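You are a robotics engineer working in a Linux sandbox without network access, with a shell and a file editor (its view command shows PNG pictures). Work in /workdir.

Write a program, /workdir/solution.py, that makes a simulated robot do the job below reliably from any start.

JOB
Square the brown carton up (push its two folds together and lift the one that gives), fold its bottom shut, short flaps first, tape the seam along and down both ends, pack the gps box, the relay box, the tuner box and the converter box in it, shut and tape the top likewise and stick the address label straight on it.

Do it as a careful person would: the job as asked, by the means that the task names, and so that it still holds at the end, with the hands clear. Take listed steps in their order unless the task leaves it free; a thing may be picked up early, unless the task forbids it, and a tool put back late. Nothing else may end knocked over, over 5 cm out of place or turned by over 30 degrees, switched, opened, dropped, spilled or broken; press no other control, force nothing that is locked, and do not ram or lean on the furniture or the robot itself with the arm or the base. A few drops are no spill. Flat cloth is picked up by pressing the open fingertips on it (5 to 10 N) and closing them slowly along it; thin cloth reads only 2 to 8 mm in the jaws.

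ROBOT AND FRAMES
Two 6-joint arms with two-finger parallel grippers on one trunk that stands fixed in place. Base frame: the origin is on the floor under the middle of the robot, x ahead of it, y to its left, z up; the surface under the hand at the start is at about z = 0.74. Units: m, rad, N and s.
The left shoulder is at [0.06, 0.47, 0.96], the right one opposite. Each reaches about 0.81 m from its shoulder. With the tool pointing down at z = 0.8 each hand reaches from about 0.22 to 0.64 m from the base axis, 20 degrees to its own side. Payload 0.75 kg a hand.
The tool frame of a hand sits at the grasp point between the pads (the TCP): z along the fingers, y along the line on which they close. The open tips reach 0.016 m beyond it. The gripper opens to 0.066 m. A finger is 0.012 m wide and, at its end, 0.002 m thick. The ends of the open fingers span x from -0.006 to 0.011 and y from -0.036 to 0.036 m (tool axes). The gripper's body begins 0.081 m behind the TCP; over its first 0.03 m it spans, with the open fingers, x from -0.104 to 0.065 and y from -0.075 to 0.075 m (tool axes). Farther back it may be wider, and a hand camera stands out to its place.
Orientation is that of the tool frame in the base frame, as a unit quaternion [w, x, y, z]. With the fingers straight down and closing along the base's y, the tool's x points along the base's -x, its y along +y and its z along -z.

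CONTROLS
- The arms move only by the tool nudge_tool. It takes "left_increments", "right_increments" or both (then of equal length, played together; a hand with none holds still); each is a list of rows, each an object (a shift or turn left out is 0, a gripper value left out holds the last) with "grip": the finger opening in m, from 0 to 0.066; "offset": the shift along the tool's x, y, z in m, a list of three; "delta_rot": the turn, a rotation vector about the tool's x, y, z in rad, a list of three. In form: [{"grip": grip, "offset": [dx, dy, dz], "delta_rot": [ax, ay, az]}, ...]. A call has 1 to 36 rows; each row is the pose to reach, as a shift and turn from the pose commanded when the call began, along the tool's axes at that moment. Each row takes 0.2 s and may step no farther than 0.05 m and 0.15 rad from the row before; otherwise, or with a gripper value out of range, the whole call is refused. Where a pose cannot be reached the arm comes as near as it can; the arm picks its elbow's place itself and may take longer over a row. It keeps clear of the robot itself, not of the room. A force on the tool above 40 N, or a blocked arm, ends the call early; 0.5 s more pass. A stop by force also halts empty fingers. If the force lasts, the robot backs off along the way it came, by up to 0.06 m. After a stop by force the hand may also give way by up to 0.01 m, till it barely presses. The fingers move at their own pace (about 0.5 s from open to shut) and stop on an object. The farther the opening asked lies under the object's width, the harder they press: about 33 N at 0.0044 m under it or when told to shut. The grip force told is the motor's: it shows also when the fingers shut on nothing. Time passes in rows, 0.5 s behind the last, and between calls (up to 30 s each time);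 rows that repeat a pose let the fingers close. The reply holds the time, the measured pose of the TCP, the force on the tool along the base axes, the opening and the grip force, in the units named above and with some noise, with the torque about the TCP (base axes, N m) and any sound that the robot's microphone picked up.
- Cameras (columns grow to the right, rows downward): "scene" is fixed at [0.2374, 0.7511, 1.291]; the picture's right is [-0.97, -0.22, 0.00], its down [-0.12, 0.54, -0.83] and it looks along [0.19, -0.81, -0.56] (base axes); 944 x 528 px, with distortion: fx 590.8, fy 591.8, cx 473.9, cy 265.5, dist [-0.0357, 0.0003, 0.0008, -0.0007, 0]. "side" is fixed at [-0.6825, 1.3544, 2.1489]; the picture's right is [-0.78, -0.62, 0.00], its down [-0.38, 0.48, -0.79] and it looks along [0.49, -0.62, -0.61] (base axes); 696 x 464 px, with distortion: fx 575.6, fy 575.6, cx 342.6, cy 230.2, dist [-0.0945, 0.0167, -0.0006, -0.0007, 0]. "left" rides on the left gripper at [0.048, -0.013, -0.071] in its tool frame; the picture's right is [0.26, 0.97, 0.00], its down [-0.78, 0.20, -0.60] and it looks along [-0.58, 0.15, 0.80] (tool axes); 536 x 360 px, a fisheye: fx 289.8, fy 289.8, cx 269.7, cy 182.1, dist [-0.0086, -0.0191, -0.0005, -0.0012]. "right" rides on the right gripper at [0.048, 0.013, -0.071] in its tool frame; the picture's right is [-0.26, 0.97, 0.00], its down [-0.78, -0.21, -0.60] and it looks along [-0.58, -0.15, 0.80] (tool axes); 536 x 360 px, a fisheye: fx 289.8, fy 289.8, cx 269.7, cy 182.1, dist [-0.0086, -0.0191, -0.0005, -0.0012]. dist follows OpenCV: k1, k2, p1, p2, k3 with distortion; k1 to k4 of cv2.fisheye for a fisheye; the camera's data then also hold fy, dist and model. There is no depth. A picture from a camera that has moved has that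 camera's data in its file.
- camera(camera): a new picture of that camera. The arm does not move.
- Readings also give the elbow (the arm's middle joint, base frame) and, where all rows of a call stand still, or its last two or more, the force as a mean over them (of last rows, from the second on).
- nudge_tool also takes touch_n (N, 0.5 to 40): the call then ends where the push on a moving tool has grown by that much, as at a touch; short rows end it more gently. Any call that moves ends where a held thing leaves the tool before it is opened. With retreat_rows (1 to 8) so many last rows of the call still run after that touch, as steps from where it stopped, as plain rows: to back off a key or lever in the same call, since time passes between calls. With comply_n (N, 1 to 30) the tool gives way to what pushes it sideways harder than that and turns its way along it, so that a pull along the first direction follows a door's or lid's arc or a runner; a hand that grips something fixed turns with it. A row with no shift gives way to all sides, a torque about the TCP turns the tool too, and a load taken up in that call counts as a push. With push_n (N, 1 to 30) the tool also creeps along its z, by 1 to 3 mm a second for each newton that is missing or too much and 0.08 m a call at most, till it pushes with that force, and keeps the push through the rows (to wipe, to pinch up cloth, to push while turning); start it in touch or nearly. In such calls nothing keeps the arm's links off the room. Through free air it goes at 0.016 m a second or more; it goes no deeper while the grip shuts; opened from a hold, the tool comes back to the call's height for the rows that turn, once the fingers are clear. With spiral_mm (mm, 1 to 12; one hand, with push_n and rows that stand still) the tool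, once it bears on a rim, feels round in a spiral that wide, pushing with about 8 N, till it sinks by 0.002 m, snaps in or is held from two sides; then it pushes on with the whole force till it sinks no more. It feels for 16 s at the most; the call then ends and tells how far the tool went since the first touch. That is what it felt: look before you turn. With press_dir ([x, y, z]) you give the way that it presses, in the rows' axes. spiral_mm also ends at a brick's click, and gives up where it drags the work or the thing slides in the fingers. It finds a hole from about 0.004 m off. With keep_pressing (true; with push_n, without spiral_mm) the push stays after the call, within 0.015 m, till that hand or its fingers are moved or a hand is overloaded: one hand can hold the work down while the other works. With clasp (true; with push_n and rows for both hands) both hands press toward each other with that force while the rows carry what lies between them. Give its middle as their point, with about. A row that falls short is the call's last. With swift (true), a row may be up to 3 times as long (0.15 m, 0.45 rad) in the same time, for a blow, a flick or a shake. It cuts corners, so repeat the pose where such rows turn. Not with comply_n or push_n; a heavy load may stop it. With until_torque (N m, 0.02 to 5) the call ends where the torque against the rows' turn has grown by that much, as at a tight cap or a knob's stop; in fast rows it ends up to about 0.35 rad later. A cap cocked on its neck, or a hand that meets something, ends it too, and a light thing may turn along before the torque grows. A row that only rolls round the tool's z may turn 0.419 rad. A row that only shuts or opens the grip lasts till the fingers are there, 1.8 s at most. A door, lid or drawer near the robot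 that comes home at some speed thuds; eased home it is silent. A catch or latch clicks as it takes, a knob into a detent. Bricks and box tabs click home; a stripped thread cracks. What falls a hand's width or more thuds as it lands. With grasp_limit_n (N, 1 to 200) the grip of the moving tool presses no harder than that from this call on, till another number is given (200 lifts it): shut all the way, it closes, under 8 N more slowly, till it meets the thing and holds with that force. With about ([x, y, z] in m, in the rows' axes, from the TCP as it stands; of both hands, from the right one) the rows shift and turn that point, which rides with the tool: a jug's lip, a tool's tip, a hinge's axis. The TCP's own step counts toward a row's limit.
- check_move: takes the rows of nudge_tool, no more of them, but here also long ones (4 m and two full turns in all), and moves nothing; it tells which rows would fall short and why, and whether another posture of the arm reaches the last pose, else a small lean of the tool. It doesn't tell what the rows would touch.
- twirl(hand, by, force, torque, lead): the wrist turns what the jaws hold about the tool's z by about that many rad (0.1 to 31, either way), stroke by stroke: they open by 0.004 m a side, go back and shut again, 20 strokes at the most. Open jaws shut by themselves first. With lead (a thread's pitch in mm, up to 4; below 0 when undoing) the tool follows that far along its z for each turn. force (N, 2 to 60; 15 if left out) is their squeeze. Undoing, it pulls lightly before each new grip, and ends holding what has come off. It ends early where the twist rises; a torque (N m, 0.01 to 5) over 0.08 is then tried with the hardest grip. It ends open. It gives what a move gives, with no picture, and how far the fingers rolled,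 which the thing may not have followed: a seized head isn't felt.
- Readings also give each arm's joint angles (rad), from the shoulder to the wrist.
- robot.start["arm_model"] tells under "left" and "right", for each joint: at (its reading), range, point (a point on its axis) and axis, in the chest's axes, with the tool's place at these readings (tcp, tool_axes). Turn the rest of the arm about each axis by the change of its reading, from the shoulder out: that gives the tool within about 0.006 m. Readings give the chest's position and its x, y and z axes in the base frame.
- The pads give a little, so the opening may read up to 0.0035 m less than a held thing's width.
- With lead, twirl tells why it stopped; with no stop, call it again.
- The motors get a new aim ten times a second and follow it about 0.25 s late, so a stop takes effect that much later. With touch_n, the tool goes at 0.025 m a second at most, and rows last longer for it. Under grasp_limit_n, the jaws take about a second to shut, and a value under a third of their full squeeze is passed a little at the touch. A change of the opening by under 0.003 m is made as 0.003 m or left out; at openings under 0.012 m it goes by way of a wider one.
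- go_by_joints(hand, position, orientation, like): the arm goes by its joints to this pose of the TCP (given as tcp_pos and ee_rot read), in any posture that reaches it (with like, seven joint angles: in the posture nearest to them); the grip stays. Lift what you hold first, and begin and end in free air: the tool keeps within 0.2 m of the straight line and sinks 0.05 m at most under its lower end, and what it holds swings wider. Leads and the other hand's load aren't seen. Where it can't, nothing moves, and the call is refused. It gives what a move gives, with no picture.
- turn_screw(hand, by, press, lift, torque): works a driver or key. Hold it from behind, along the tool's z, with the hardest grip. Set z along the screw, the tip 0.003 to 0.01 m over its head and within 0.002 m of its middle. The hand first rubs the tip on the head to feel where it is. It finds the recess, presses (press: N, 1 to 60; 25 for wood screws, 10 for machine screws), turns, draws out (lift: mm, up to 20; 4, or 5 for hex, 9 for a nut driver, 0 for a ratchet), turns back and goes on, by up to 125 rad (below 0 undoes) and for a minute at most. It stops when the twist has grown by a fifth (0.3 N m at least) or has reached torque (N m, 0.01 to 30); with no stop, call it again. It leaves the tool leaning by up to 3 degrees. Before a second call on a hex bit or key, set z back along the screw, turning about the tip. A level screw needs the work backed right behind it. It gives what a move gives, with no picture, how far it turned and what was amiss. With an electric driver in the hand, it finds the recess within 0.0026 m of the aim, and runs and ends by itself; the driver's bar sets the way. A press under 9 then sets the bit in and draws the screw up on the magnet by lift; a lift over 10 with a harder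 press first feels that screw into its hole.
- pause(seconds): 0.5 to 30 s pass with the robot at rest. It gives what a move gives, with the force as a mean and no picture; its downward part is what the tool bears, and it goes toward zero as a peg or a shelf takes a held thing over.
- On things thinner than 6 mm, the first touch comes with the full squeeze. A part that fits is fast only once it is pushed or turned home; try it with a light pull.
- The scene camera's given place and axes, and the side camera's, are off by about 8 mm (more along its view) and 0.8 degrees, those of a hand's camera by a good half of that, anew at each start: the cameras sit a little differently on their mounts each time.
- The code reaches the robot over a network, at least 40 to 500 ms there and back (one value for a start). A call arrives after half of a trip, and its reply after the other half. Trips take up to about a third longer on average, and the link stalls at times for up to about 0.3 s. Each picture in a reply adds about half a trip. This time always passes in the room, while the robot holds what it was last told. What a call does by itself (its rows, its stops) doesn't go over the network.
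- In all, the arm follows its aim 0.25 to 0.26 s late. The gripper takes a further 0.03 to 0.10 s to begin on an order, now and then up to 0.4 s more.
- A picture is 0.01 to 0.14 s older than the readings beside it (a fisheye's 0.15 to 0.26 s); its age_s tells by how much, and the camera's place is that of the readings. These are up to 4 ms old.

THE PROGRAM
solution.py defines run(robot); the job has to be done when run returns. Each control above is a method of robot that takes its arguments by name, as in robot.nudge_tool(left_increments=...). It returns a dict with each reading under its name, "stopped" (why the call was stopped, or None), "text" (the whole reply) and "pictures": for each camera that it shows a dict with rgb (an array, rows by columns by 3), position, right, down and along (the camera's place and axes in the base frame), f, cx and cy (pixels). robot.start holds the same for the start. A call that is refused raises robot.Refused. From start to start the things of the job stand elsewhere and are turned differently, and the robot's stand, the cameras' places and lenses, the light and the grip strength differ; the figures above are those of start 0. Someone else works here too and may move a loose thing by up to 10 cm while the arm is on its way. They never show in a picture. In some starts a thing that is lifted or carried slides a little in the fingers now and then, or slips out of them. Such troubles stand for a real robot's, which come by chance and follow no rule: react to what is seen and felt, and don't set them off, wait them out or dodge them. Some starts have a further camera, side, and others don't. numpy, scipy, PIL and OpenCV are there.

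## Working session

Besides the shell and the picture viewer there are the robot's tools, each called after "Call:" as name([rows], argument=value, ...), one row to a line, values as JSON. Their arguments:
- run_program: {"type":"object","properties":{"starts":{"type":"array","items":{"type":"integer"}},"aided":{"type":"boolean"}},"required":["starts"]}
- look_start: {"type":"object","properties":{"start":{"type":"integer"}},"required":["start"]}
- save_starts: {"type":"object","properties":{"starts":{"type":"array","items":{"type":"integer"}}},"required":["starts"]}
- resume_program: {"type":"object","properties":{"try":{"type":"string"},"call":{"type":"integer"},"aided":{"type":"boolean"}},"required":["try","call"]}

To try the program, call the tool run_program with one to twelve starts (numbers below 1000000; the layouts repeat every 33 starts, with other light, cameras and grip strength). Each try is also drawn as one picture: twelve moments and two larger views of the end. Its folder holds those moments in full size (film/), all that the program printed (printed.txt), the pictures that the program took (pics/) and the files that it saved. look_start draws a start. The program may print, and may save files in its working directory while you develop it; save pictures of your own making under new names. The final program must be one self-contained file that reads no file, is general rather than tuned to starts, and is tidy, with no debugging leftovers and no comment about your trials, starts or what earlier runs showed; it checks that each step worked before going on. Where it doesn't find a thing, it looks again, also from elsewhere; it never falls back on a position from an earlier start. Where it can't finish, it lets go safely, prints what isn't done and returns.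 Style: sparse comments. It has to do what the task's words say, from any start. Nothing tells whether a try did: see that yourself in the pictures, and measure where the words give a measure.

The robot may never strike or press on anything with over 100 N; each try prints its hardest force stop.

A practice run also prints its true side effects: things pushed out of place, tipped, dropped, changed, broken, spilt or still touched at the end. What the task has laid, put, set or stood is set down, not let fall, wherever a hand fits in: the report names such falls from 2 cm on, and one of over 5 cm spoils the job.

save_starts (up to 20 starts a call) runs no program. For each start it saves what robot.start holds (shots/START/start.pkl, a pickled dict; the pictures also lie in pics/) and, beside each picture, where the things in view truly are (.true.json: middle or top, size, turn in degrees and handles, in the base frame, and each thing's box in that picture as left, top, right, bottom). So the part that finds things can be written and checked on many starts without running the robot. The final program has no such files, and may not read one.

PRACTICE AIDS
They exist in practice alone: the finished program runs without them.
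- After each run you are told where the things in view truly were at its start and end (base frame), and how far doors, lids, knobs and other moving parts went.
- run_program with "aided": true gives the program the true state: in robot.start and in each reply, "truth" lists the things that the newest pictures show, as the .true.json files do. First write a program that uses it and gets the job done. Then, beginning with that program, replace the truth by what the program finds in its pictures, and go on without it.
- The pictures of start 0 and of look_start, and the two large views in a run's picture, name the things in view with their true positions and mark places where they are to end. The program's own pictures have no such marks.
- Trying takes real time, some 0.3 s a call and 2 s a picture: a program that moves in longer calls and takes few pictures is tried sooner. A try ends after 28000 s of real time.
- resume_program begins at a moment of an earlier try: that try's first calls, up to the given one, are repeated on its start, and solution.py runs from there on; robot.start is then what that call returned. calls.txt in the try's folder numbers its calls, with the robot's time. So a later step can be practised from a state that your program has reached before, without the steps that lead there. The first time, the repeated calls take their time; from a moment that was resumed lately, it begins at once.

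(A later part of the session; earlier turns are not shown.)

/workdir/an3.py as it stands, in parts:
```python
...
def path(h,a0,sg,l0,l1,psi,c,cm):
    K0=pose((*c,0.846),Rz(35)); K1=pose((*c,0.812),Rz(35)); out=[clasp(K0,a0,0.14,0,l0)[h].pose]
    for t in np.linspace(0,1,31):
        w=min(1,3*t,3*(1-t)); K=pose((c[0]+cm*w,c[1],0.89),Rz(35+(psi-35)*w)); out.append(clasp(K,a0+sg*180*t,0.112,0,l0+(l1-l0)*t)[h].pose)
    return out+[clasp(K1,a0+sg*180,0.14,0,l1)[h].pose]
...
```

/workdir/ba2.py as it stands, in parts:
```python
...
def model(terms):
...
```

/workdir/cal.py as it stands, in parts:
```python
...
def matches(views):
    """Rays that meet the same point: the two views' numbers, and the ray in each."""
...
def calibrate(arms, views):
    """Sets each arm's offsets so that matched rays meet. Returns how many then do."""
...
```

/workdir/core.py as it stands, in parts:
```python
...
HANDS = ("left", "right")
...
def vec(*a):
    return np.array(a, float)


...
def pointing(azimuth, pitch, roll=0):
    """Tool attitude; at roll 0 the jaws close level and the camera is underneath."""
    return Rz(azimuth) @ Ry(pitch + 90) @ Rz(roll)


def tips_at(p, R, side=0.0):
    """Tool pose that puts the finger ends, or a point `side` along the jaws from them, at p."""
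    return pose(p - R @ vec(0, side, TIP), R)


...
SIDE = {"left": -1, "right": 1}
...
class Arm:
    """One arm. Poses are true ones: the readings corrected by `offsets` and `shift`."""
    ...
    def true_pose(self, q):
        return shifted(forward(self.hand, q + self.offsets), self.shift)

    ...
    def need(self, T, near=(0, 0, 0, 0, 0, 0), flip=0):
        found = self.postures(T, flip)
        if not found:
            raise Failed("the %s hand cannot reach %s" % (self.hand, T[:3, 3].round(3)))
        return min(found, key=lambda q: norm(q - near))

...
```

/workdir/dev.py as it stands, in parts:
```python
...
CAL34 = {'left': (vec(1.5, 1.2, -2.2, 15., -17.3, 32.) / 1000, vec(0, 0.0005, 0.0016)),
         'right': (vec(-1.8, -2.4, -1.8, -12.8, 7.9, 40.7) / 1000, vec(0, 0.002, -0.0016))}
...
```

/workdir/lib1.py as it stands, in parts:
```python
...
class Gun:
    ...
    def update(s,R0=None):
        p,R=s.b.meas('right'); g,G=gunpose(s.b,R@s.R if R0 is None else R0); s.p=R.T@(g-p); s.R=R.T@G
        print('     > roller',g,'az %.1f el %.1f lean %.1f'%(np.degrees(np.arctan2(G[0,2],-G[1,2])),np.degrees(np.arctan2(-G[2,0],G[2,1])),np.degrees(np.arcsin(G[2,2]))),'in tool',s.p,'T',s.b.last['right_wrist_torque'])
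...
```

```bash
cd /workdir && cat > off.py <<'E'
# offline helpers: load a run's pictures as Views
import sys,glob,pickle,numpy as np,cv2,os
def lib(*files):
    G={'__name__':'lib'}; exec(compile(''.join(open('/workdir/'+f).read() for f in files),'lib','exec'),G); return G
def load(G,run):
    d=sorted(glob.glob('/workdir/runs/'+run+('' if 'start' in run else '*')))[-1]
    P=pickle.load(open(d+'/pics.pkl','rb')); arms={h:G['Arm'](h) for h in ('left','right')}; V=[]
    for n,h,pic,last,T,fresh,*rest in P:
        if h not in arms: continue
        a=arms[h]; a.read=np.delete(last[h+'_joint angles'],2); a.width=last[h+'_gripper_width']
        v=G['View'](a,pic); v.n,v.T,v.fresh,v.last,v.tag=n,T,fresh,last,(rest[0] if rest else ''); V.append(v)
    return arms,V
E
cat > /tmp/t1.py <<'E'
import sys; sys.path.insert(0,'/workdir')
from off import *
G=lib('core.py','dev.py','see.py','cal.py'); globals().update({k:v for k,v in G.items() if k[:2]!='__'})
arms,V=load(G,'113'); import time; t=time.time()
print(calibrate([arms['left'],arms['right']],V),time.time()-t)
M=pickle.load(open('/workdir/runs/026_start34/model.pkl','rb')); print(type(M), M if not isinstance(M,dict) else {k:v for k,v in M.items()})
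for h in HANDS:
    a=arms[h]; r=Arm(h); r.offsets,r.shift=CAL34[h]; s=-SIDE[h]
    print(h,a.offsets*1000,a.shift*1000)
    for T in (tips_at(vec(0.44,0.15*s,0.74),pointing(-90*s,80,180)),tips_at(vec(0.35,0.11*s,0.82),pointing(0,48)),tips_at(vec(0.4,0.05*s,0.92),pointing(-90*s,30)),tips_at(vec(0.45,0.33*s,0.76),pointing(0,64))):
        q=r.need(T); print('  ',(a.true_pose(q)[:3,3]-T[:3,3])*1000)
I,J,U,W=matches(V); T=np.array([v.frame for v in V])
u=np.einsum('nij,nj->ni',T[I,:3,:3],U); v=np.einsum('nij,nj->ni',T[J,:3,:3],W); b=T[J,:3,3]-T[I,:3,3]
n=np.cross(u,v); s=(np.cross(b,v)*n).sum(1)/(n*n).sum(1); P=T[I,:3,3]+u*s[:,None]; ok=(norm(n,axis=1)>0.25)&(np.abs((b*n).sum(1))/norm(n,axis=1)<0.001)
P=P[ok]; print(len(P)); h,e=np.histogram(P[:,2],np.arange(0.73,0.825,0.001)); print([(round(a+.0005,4),int(c)) for a,c in zip(e.tolist(),h) if c>4])
E
python3 /tmp/t1.py
```

```text
4262 4.1945414543151855
<class 'tuple'> (array([[ 0.3592,  0.2912,  0.9781],
       [ 0.35  ,  0.3018,  1.0238],
       [ 0.4042,  0.3757,  0.9981],
       [ 0.3171,  0.3921,  1.1004],
       [ 0.3158,  0.2361,  1.1098],
       [ 0.2854,  0.2321,  1.0368],
       [ 0.4748,  0.1459,  1.0048],
       [ 0.4575,  0.1706,  0.974 ],
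       [ 0.4053,  0.2995,  1.0186],
       [ 0.4404,  0.2597,  1.0575],
       [ 0.537 ,  0.2734,  1.0644],
       [ 0.5177,  0.139 ,  1.0722],
       [ 0.4581,  0.004 ,  1.0206],
       [ 0.3065, -0.0188,  1.1005],
       [ 0.5475,  0.0564,  1.0187],
       [ 0.2842,  0.0393,  1.0142],
       [ 0.4318,  0.3235,  1.0871],
       [ 0.2624,  0.1824,  1.0477],
       [ 0.2959,  0.3129,  1.0911],
       [ 0.3076,  0.1262,  1.01  ],
       [ 0.311 ,  0.0635,  1.0861],
       [ 0.4961,  0.1285,  1.0626],
       [ 0.3021, -0.1679,  1.0019],
       [ 0.2511, -0.0912,  0.9765],
       [ 0.3102, -0.0698,  1.0474],
       [ 0.3017, -0.0377,  1.0752],
       [ 0.331 , -0.1706,  1.1154],
       [ 0.3055, -0.3474,  1.0875],
       [ 0.4118, -0.2967,  0.9889],
       [ 0.3778, -0.25  ,  1.0436],
       [ 0.4536, -0.1998,  0.9844],
       [ 0.4716, -0.3449,  0.9865],
       [ 0.4024, -0.2135,  1.1126],
       [ 0.332 , -0.0787,  1.1036],
       [ 0.3691, -0.0326,  1.0374],
       [ 0.2975, -0.1219,  1.0713],
       [ 0.4718, -0.2136,  1.0709],
       [ 0.4983, -0.1801,  1.086 ],
       [ 0.5435, -0.1581,  1.0218],
       [ 0.2831, -0.0641,  1.0774],
       [ 0.2849,  0.0306,  1.094 ],
       [ 0.3908, -0.2169,  1.0731],
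       [ 0.3663, -0.3924,  1.0734],
       [ 0.5381, -0.0626,  1.076 ]]), array([[[ 0.754 ,  0.5473,  0.3631],
        [ 0.5716, -0.2746, -0.7732],
        [-0.3235,  0.7906, -0.5199]],

       [[ 0.4761,  0.8221,  0.3121],
        [ 0.5927, -0.0378, -0.8045],
        [-0.6497,  0.568 , -0.5052]],

       [[ 0.4617,  0.7388,  0.4909],
        [ 0.6498,  0.0951, -0.7542],
        [-0.6039,  0.6672, -0.4362]],

       [[ 0.2181,  0.9167,  0.3349],
        [ 0.7611,  0.055 , -0.6463],
        [-0.6109,  0.3958, -0.6857]],

       [[ 0.508 ,  0.6251,  0.5926],
        [ 0.8099, -0.1125, -0.5757],
        [-0.2932,  0.7724, -0.5635]],

       [[ 0.0057,  0.7227,  0.6911],
        [ 0.8757,  0.3301, -0.3524],
        [-0.4828,  0.6072, -0.631 ]],

       [[-0.2233,  0.8847,  0.4093],
        [ 0.5314,  0.4625, -0.7097],
        [-0.8171,  0.059 , -0.5734]],

       [[-0.9066,  0.3964,  0.145 ],
        [ 0.1617,  0.6434, -0.7483],
        [-0.3899, -0.655 , -0.6473]],

       [[-0.8696,  0.2053,  0.4491],
        [-0.1499,  0.7567, -0.6363],
        [-0.4705, -0.6207, -0.6272]],

       [[-0.7633, -0.6455,  0.0269],
        [-0.4764,  0.5342, -0.6984],
        [ 0.4364, -0.5459, -0.7152]],

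       [[-0.9267, -0.3258, -0.1871],
        [-0.057 ,  0.6142, -0.7871],
        [ 0.3714, -0.7187, -0.5878]],

       [[-0.8371,  0.2864, -0.466 ],
        [ 0.4142,  0.8884, -0.198 ],
        [ 0.3573, -0.3588, -0.8623]],

       [[-0.9925,  0.0898,  0.0825],
        [ 0.1053,  0.9723,  0.2088],
        [-0.0615,  0.216 , -0.9745]],

       [[-0.6628,  0.4237,  0.6174],
        [ 0.7102,  0.6171,  0.3389],
        [-0.2374,  0.6631, -0.7099]],

       [[-0.421 , -0.7578, -0.4985],
        [-0.6087,  0.6435, -0.4641],
        [ 0.6725,  0.1081, -0.7322]],

       [[ 0.6788,  0.5199,  0.5185],
        [ 0.7186, -0.6155, -0.3237],
        [ 0.1508,  0.5924, -0.7914]],

       [[ 0.3502,  0.93  ,  0.1115],
        [ 0.6975, -0.1794, -0.6938],
        [-0.6252,  0.3207, -0.7115]],

       [[ 0.229 , -0.9253,  0.3022],
        [-0.8525, -0.3405, -0.3965],
        [ 0.4698, -0.1668, -0.8669]],

       [[ 0.2521, -0.8308,  0.4962],
        [-0.4457, -0.5548, -0.7025],
        [ 0.8589, -0.0441, -0.5102]],

       [[-0.2198, -0.6663,  0.7125],
        [-0.9171, -0.1079, -0.3838],
        [ 0.3326, -0.7378, -0.5874]],

       [[-0.1576, -0.9315,  0.3277],
        [-0.9768,  0.0983, -0.1904],
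        [ 0.1451, -0.3501, -0.9254]],

       [[ 0.2406, -0.8813, -0.4068],
        [-0.9704, -0.2088, -0.1216],
        [ 0.0222,  0.424 , -0.9054]],

       [[-0.6292, -0.2812,  0.7246],
        [ 0.1012,  0.8947,  0.4351],
        [-0.7706,  0.3471, -0.5345]],

       [[-0.4008, -0.2973,  0.8666],
        [-0.771 ,  0.6204, -0.1437],
        [-0.4949, -0.7257, -0.4779]],

       [[-0.2649, -0.6334,  0.7271],
        [-0.9641,  0.1903, -0.1855],
        [-0.0208, -0.75  , -0.6611]],

       [[-0.2884, -0.9257,  0.2449],
        [-0.8879,  0.1627, -0.4304],
        [ 0.3585, -0.3416, -0.8688]],

       [[-0.9598, -0.121 ,  0.2532],
        [-0.0302,  0.9415,  0.3357],
        [-0.279 ,  0.3146, -0.9073]],

       [[-0.8288,  0.0762,  0.5543],
        [ 0.473 ,  0.6248,  0.6213],
        [-0.299 ,  0.7771, -0.5539]],

       [[-0.266 ,  0.9639, -0.0148],
        [ 0.6488,  0.1904,  0.7367],
        [ 0.7129,  0.1864, -0.676 ]],

       [[ 0.0758,  0.9447,  0.319 ],
        [ 0.5829, -0.3016,  0.7545],
        [ 0.809 ,  0.1288, -0.5735]],

       [[ 0.4513,  0.892 , -0.0264],
        [ 0.5155, -0.2364,  0.8236],
        [ 0.7284, -0.3853, -0.5665]],

       [[ 0.4956,  0.842 , -0.2131],
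        [ 0.7762, -0.3193,  0.5436],
        [ 0.3896, -0.4349, -0.8118]],

       [[-0.3771,  0.9103,  0.1706],
        [ 0.7333,  0.1809,  0.6554],
        [ 0.5658,  0.3723, -0.7357]],

       [[ 0.4877,  0.8658,  0.1123],
        [ 0.8252, -0.4991,  0.2643],
        [ 0.2849, -0.0362, -0.9579]],

       [[ 0.7558,  0.5156,  0.4037],
        [ 0.2949, -0.8184,  0.4931],
        [ 0.5846, -0.2537, -0.7706]],

       [[ 0.6141,  0.3904,  0.6859],
        [ 0.1555, -0.9119,  0.3799],
        [ 0.7738, -0.1267, -0.6207]],

       [[-0.2032, -0.9749,  0.0909],
        [-0.6062,  0.1982,  0.7702],
        [-0.7689,  0.1014, -0.6312]],

       [[ 0.0906, -0.9913, -0.0955],
        [-0.8704, -0.1254,  0.4761],
        [-0.4839,  0.04  , -0.8742]],

       [[-0.0613, -0.8483, -0.5259],
        [-0.942 , -0.125 ,  0.3115],
        [-0.33  ,  0.5145, -0.7914]],

       [[ 0.8045, -0.2949,  0.5155],
        [-0.3944, -0.9143,  0.0925],
        [ 0.4441, -0.2777, -0.8519]],

       [[ 0.8423, -0.1558,  0.516 ],
        [-0.338 , -0.8984,  0.2805],
        [ 0.4199, -0.4107, -0.8093]],

       [[-0.4506, -0.8067,  0.3824],
        [-0.4364,  0.5727,  0.6939],
        [-0.7788,  0.1459, -0.6101]],

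       [[-0.2642, -0.8397,  0.4745],
        [-0.5275,  0.5377,  0.6577],
        [-0.8074, -0.0765, -0.585 ]],

       [[ 0.8843, -0.4249, -0.1936],
        [-0.338 , -0.8686,  0.3624],
        [-0.3221, -0.255 , -0.9117]]]), array([[ 0.0018,  0.0004, -0.0018,  0.015 , -0.0171,  0.0328, -0.0008,  0.0038,  0.0021,  0.0017, -0.0051, -0.0025, -0.    , -0.0008,  0.0006,  0.    ,  0.    , -0.0001, -0.0022, -0.0016,  0.    ],
       [-0.0017, -0.0025,  0.0012, -0.0128,  0.0078,  0.0407,  0.0009,  0.0042,  0.0009,  0.0024, -0.0047,  0.001 ,  0.0001,  0.0008, -0.0006,  0.    ,  0.    , -0.0007,  0.0009,  0.0009,  0.    ]]))
left [ -0.5793  -3.475   -0.4525  13.9227 -18.2357  34.3719] [0.0002 0.4    0.7456]
   [1.1191 0.5672 1.0133]
   [0.7697 0.2897 0.7918]
   [0.3273 0.8309 0.893 ]
   [0.456  0.4737 0.6732]
right [ -0.5236  -6.0132  -1.4077 -13.4221   7.8674  40.6486] [-0.0002 -0.4    -0.7456]
   [ 0.1083 -1.6445  2.5252]
   [-0.2859 -1.7133  2.3844]
   [-0.5629 -2.0079  2.4913]
   [ 0.2935 -1.7017  2.2407]
2070
[(0.7315, 5), (0.7335, 9), (0.7375, 8), (0.7385, 12), (0.7395, 13), (0.7405, 19), (0.7415, 22), (0.7425, 17), (0.7435, 19), (0.7445, 17), (0.7455, 16), (0.7465, 9), (0.7475, 9), (0.7485, 6), (0.7495, 14), (0.7505, 11), (0.7515, 13), (0.7525, 12), (0.7535, 26), (0.7545, 29), (0.7555, 22), (0.7565, 11), (0.7575, 9), (0.7585, 9), (0.7595, 10), (0.7605, 14), (0.7615, 8), (0.7625, 5), (0.7635, 5), (0.7655, 6), (0.7665, 9), (0.7675, 11), (0.7685, 20), (0.7695, 20), (0.7705, 24), (0.7715, 15), (0.7725, 12), (0.7735, 12), (0.7745, 9), (0.7765, 12), (0.7775, 25), (0.7785, 37), (0.7795, 30), (0.7805, 39), (0.7815, 33), (0.7825, 48), (0.7835, 13), (0.7845, 7), (0.7855, 7), (0.7865, 8), (0.7875, 6), (0.7885, 9), (0.7895, 5), (0.7915, 5), (0.7965, 9), (0.7985, 5), (0.8015, 7), (0.8025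, 6), (0.8045, 5), (0.8055, 6), (0.8115, 8), (0.8125, 7), (0.8135, 18), (0.8145, 8), (0.8155, 7), (0.8165, 8), (0.8175, 11), (0.8185, 26), (0.8195, 22), (0.8205, 25), (0.8215, 25), (0.8225, 13), (0.8235, 42)]
```

```bash
cd /workdir && for r in 084 086 090 094 097 098 108 111; do echo "== $r"; sed -n '/^@safe/,$p' runs/${r}_start34/solution.py; done; cat runs/094_start34/printed.txt | cut -c1-150 | head -12
```

```text
== 084
@safe
def run(robot):
    b = resumed(robot, '044', 29)
    W = pose((0.40, -0.065, 0.9165), Rz(35))
    dry = 'Fake' in str(b.robot.r)
    for h, y in (('left', 0.08), ('right', -0.14)) if not dry else ():
        for p in (40, 30, 20):
            o = []
            for x in (0.28, 0.31, 0.34, 0.37):
                D = inv(b.arm[h].sent) @ pose((x, y, 0.818), pointing(0, p))
                t = b.robot.r.check_move(**{h + '_increments': [{'offset': D[:3, 3].tolist(), 'delta_rot': rotvec(D[:3, :3]).tolist()}]})['text']; o.append('short' in t and 'no row' not in t.lower()); b.robot.n += 1
            print(h, p, o, t[:150] if p == 30 else '')
    stand_up(b, W)
    if TRUTH['brown carton']['tilt'] < 80 and not dry: return
    B = lambda: W if dry else upright_truth()
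    fold_shorts(b, B()); fold_longs(b, B()); fetch(b); b.B = B(); tape1(b, b.B); tape2(b, b.B)
== 086
@safe
def run(robot):
    b = resumed(robot, '085', 110); B = b.B = upright_truth()
    S = pickle.load(open(glob.glob('/workdir/runs/044*/states.pkl')[0], 'rb')); keep = TRUTH['red tape gun']
    TRUTH['red tape gun'] = S[-1][3]['red tape gun']; b.G0 = gun_truth(np.eye(3)); TRUTH['red tape gun'] = keep
    put_back(b); print(b.G0[:3, 3], gun_truth(np.eye(3))[:3, 3])
    b.move(by_joints=True, **{h: finger(B, (0, s * 0.14, -0.005), pointing(-90 * s - 15 * (s < 0), 35), grip=OPEN) for h, s in (('left', 1), ('right', -1))}); snap(b, 'left', 'right'); show(b, 'seen')
    turn_over(b, B, pose((0.40, -0.065, 0.74), Rz(35)))
== 090
@safe
def run(robot):
    b = resumed(robot, '086', 116)
    F = pose((0.325, -0.04, 0.74), Rz(5))
    lay_down(b, upright_truth(), F)
    t = TRUTH['brown carton']; F = pose((*t['centre'][:2], 0.74), Rz(t['yaw'] + 90)) @ pose((0.0545, 0, 0))
    if 'Fake' in str(b.robot.r): F = pose((0.505, -0.025, 0.74), Rz(5))
    stand_up(b, F, pose((0.40, -0.065, 0.74), Rz(35)), 0.168)
== 094
@safe
def run(robot):
    b = resumed(robot, '090', 125)
    t = TRUTH['brown carton']; F = pose((*t['centre'][:2], 0.74), Rz(t['yaw'] + 90)) @ pose((0.0545, 0, 0))
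    stand_up(b, F, pose((0.375, -0.01, 0.74), Rz(-5)), 0.168)
    if 'Fake' in str(b.robot.r): TRUTH['brown carton'] = dict(centre=(0.462, -0.02, 0.748), yaw=-97)
    b.move(**{h: shifted(b.arm[h].goal, vec(0, s * 0.1, 0.03)) for h, s in (('left', 1), ('right', -1))}); show(b, 'clear')
    for n in PLACES: pack(b, n)
    snap(b, 'left'); show(b, 'packed')
== 097
@safe
def run(robot):
    b = resumed(robot, '094', 137)
    for n in PLACES: pack(b, n)
    snap(b, 'left'); show(b, 'packed')
    carry(b, open_truth(), pose((0.40, -0.065, 0.74), Rz(35)))
== 098
@safe
def run(robot):
    b = resumed(robot, '097', 205)
    B = shifted(open_truth(), UP * 0.1025)
    fold_shorts(b, B)
    B = shifted(open_truth(), UP * 0.1025)
    fold_longs(b, B)
    B = shifted(open_truth(), UP * 0.1025)
    fetch(b); tape1(b, B); tape2(b, B); put_back(b)
== 108
@safe
def run(robot):
    b = resumed(robot, '098', 240)
    B = shifted(open_truth(), UP * 0.1025)
    def G(y, z, el, f=NO_PUSH): return Way(B @ pose((0, y, z), gunR(-90, el)) @ b.H, push=B[:3, :3] @ f)
    def say(t):
        Gn = gun_truth((b.right.at @ inv(b.H))[:3, :3], 0); L = inv(B) @ Gn
        print(t, (L[1:3, 3] * 1000).round(), 'el %.0f' % np.degrees(np.arctan2(-L[2, 0], L[2, 1])), ((inv(B) @ b.right.at @ inv(b.H))[1:3, 3] * 1000).round(1))
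    b.move(speed=0.04, right=[G(0.105, 0.0145, 48, vec(0, 0, -5)), G(0.135, 0.02, 40), G(0.135, -0.008, 32)]); say('over')
    b.move(speed=0.03, right=[G(0.125, -0.01, 30, vec(0, -5, -1))]); say('round')
    for k in range(1, 7):
        b.move(speed=0.04, hold=0, right=G(0.125, -0.01 - 0.004 * k, 30, vec(0, -5.5, -1))); say('d')
    b.move(speed=0.04, right=G(0.127, -0.040, 32)); say('eased')
    b.move(speed=0.04, right=G(0.127, -0.056, 40)); say('drawn')
    for el in (46, 50, 54, 58):
        b.move(speed=0.04, right=G(0.124, -0.056, el, vec(0, -1, 0))); say('tilt')
    b.move(speed=0.04, right=[G(0.15, -0.056, 55)]); say('away')
    b.move(speed=0.08, right=[G(0.165, 0.05, 55)], left=finger(B, (0.056, 0.06, 0.003), pointing(-135, 35), push=-UP * 8)); say('off')
    b.move(right=[G(0.05, 0.07, 70), G(-0.14, 0.07, 90)], left=[finger(B, (0.056, 0.06, 0.003), pointing(-135, 35)), finger(B, (0.07, 0.09, 0.06), pointing(-135, 35))])
    b.move(left=Way(shifted(b.left.goal, vec(-0.03, 0.06, 0.06)), OPEN))
    b.move(by_joints=True, left=lookat(b.left, apply(B, (0.06, 0.25, 0.1)), apply(B, (0, 0.11, 0.0))))
    snap(b, 'left')
== 111
@safe
def run(robot):
    b = resumed(robot, '098', 240)
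    B = shifted(open_truth(), UP * 0.1025)
    tape2(b, B); put_back(b); take_label(b); stick_label(b, shifted(open_truth(), UP * 0.1025))
pinched [130 t258] l-1,0,-1 F-1,3,1 r0,1,1 F-2,-4,4 | ktf=1 ftf=1 ltf=1 lw=87 rbf=90 453,-21,895 y-87 t180
carried [131 t262] l-1,-1,1 F-2,4,-1 r2,0,1 F-4,-3,-1 | kbf=90 ltf=2 rtf=-1 398,-8,892 y-96 t123
foot [132 t264] l0,0,-2 F0,-3,12 r2,1,2 F0,0,6 | fbf=90 ltf=1 rtf=-0 397,-10,867 y-96 t123
half [133 t266] l0,-1,0 F-2,2,4 r1,1,1 F-4,-4,2 | ltf=-0 rtf=1 426,-13,839 y-96 t109
rolled [134 t267] l3,-1,3 F-4,3,1 r3,0,3 F-4,-3,0 | rtf=0 460,-15,793 y-96 t90
stands [136 t270] l1,-1,0 F3,-5,1 r1,0,1 F3,4,-1 | 460,-15,792 y-96 t90
clear [137 t272] l-1,-1,0 F3,-4,0 r1,1,1 F3,3,1 |
gps w 51.0 28.9
over [145 t288] l-1,0,0 F-2,4,-2 |
in [146 t290] l-4,-2,-2 F1,0,1 |
low [147 t292] l-7,0,-11 F-2,1,9 | ftf=0
   tcp [ 0.0375 -0.0031  0.0562] [0.412, -0.014, 0.774]
```

```bash
cd /workdir && cat runs/108_start34/printed.txt | cut -c1-150; echo; cat runs/098_start34/printed.txt | cut -c1-150; echo; cat runs/111_start34/printed.txt | cut -c1-150 | head -24
```

```text
over [135.  -7.] el 32 [133.9  -9.1]
EXTRA rip
round [127. -17.] el 32 [120.2 -11.2]
EXTRA rip
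d [127. -22.] el 32 [118.8 -15.4]
d [126. -25.] el 32 [118.9 -20.3]
d [128. -32.] el 32 [118.5 -25. ]
d [128. -36.] el 32 [118.5 -29. ]
EXTRA rip
d [126. -39.] el 32 [117.9 -33.3]
d [127. -44.] el 32 [117.6 -36.1]
eased [133. -49.] el 35 [123.6 -41.6]
drawn [136. -66.] el 43 [125.6 -59.3]
EXTRA snap
tilt [127. -65.] el 48 [117.1 -58.8]
tilt [132. -63.] el 52 [119.6 -57.9]
tilt [135. -60.] el 56 [123.4 -57. ]
tilt [137. -59.] el 60 [127.6 -55.9]
away [163. -60.] el 59 [150.5 -57.1]
off [175.  44.] el 58 [165.6  47.1]

by [207 t399] l-1,-1,-2 F2,-4,-1 r0,2,2 F-5,-2,0 | ktf=1 ftf=-1 lbf=90 lw=87 rbf=90 462,-19,792 y-56 t90
shorts in [208 t404] l-2,-4,1 F2,-3,5 r6,-2,4 F-5,8,2 | ktf=-1 ltf=149 rtf=148 461,-17,792 y-58 t90
shorts off [210 t420] l-1,-2,0 F4,-4,-3 r0,2,3 F1,-1,-2 | ltf=90 lw=88 rtf=90 461,-16,792 y-58 t90
beside [214 t426] l-1,-1,0 F-2,4,0 r0,1,3 F-4,-2,0 |
22 [215 t427] l3,3,-8 F-5,3,16 r-3,0,-6 F7,3,7 | ktf=12 ftf=14
50 [216 t428] l-15,-8,-1 F1,2,10 r-6,-1,-20 F0,-1,14 | kbf=90 ktf=54 ftf=32 461,-17,792 y-57 t90
90 [217 t430] l3,0,0 F-2,2,14 r-3,2,2 F1,1,11 | ktf=90 ftf=90 473,-6,792 y-55 t90
open [219 t435] l4,0,1 F-1,0,10 r-3,2,2 F0,1,13 |
both [220 t437] l2,-1,2 F-1,2,18 r-3,2,2 F0,0,13 |
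off [221 t440] l2,-1,1 F-1,2,17 r-4,3,-2 F0,0,-4 |
gripped [228 t455] l1,0,1 F-1,1,18 r-1,2,0 F-2,0,5 |
gun up [230 t462] l1,0,1 F-1,1,17 r-1,1,2 F1,-1,-7 |
   roller [ 495. -358.  857.] el 90 off [  1.   0. -12.] [-1.  3.  0.] w21.9 [0.09, 0.03, 0.11]
at wall [231 t465] l1,0,1 F-1,0,18 r0,0,0 F-4,0,-3 |
   roller [  -3. -140.  -50.] el 130 off [-1. -2.  3.] [ 0. -1. -1.] w21.9 [-0.17, 0.04, -0.06]
EXTRA rip
on wall [232 t466] r1,-1,3 F7,-3,-7 |
   roller [   5. -126.  -59.] el 128 off [ 3. 11. -6.] [-0.  2.  3.] w22.2 [-0.65, -0.38, 0.14]
EXTRA snap, rip
up wall [233 t468] r1,-4,-1 F7,-2,-8 |
   roller [   8. -125.  -21.] el 127 off [ 3. 15. -7.] [-0.  2.  4.] w22.5 [-0.51, -0.51, 0.11]
EXTRA rip
on top [234 t474] r1,0,0 F4,2,2 |
   roller [  7. -87.  15.] el 101 off [ 1. -1. -8.] [-1.  3. -0.] w21.6 [0.35, 0.17, 0.0]
EXTRA rip, rip
along [235 t477] r-1,2,1 F-1,0,7 |
   roller [-2.  2. 14.] el 91 off [-0. -3.  2.] [ 0. -0. -1.] w21.6 [0.33, 0.41, -0.02]
left up [237 t480] l0,0,2 F0,1,-3 r-2,1,1 F-1,0,6 | fbf=90
held [239 t486] l2,0,1 F-3,2,15 r-2,1,1 F-1,-2,6 |
EXTRA rip, rip, rip
end [240 t492] r-3,3,4 F0,-5,2 |
   roller [-9. 87. 15.] el 53 off [-1.  6.  8.] [ 0. -2.  2.] w21.9 [-0.32, -0.2, 0.05]
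out [241 t494] r16,-6,-2 F0,-8,-4 |
   roller [-14. 158.  22.] el 53 off [-1.  2.  8.] [ 0. -1.  1.] w21.6 [0.2, 0.12, 0.16]
over [242 t496] r0,1,8 F-1,-5,-3 |
   roller [-12. 140. -25.] el 44 off [-2.  1.  9.] [ 0. -2.  0.] w21.6 [0.28, 0.13, -0.06]
on wall [243 t498] r-4,3,8 F-2,4,-3 |
   roller [ -8. 126. -29.] el 42 off [-2. -7.  7.] [ 0. -1. -2.] w22.2 [0.67, 0.43, -0.01]
down [244 t499] r-7,5,11 F-2,1,-2 |
   roller [-10. 126. -61.] el 43 off [ -3. -11.   8.] [ 0. -1. -3.] w22.2 [0.54, 0.56, 0.0]
low [245 t501] r-5,3,5 F-3,5,-2 |
   roller [ -9. 126. -75.] el 44 off [ -4. -11.   8.] [ 0. -1. -3.] w22.2 [0.52, 0.43, 0.03]
cut [246 t503] r9,-4,1 F-3,10,-4 |
   roller [ -7. 136. -70.] el 55 off [ -3. -12.   3.] [-0.  0. -3.] w22.5 [0.5, 0.29, 0.0]
EXTRA snap
off [247 t506] r1,-1,3 F-1,0,-8 |
   roller [ -6. 171.  42.] el 58 off [ -2. -12.   4.] [ 0. -0. -3.] w22.5 [0.21, 0.0, -0.09]
clear [248 t511] l1,1,0 F5,-4,-2 r0,1,2 F-1,-1,-6 |
above [249 t514] r0,0,0 F-4,-1,-2 |
touch [250 t516] r0,-1,-1 F-4,0,-1 |
lying [251 t521] r1,-1,0 F1,1,-2 |
free [254 t528] l2,0,-2 F2,-1,-1 r1,-1,-6 F1,0,1 |

EXTRA rip
round [242 t498] r-6,3,6 F-2,10,-5 | kbf=90 ktf=90 fbf=90 ftf=90 lbf=90 ltf=90 lw=88 473,-6,792 y-55 t90
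   roller [ -9. 126. -12.] el 32 off [-4. -9.  9.] [ 0. -2. -2.] w22.2 [0.63, 0.53, 0.03]
EXTRA rip
down [243 t499] r-6,3,5 F-3,2,-2 |
   roller [ -7. 126. -24.] el 32 off [ -4. -12.   7.] [ 0. -1. -3.] w22.2 [0.63, 0.55, -0.05]
down [244 t501] r-6,3,5 F-3,2,-1 |
   roller [ -9. 127. -37.] el 33 off [ -5. -12.   9.] [ 0. -2. -4.] w22.5 [0.59, 0.57, 0.06]
EXTRA rip
down [245 t502] r-6,5,6 F-4,-4,-2 |
   roller [ -9. 126. -48.] el 33 off [ -4. -14.   8.] [ 0. -1. -4.] w22.5 [0.6, 0.57, 0.03]
cut [249 t509] r-1,0,4 F1,7,-7 |
   roller [ -8. 134. -45.] el 65 off [ -4. -14.   7.] [ 0. -2. -4.] w22.5 [0.38, 0.16, -0.09]
EXTRA snap
clear [251 t516] l1,2,1 F5,-4,-2 r-1,1,2 F-1,-1,-5 |
above [252 t520] r0,1,0 F-4,1,-2 |
touch [253 t521] r-1,0,-1 F-3,0,-1 |
lying [254 t526] r0,0,0 F1,0,-1 |
free [257 t534] l2,0,-1 F2,-1,0 r4,0,2 F-1,-1,-3 |
   label taken [ 333. -510.  916.] yaw -104 39 [885. 947.]
0.0
   label above [30. -3. 87.] yaw 0 35 [ 57.5 115.5]
   label near [30. -1. 23.] yaw 0 29 [ 2.5 44.5]
   label lower [33. -1. 12.] yaw 0 12 [ 2.5 23.5]
```

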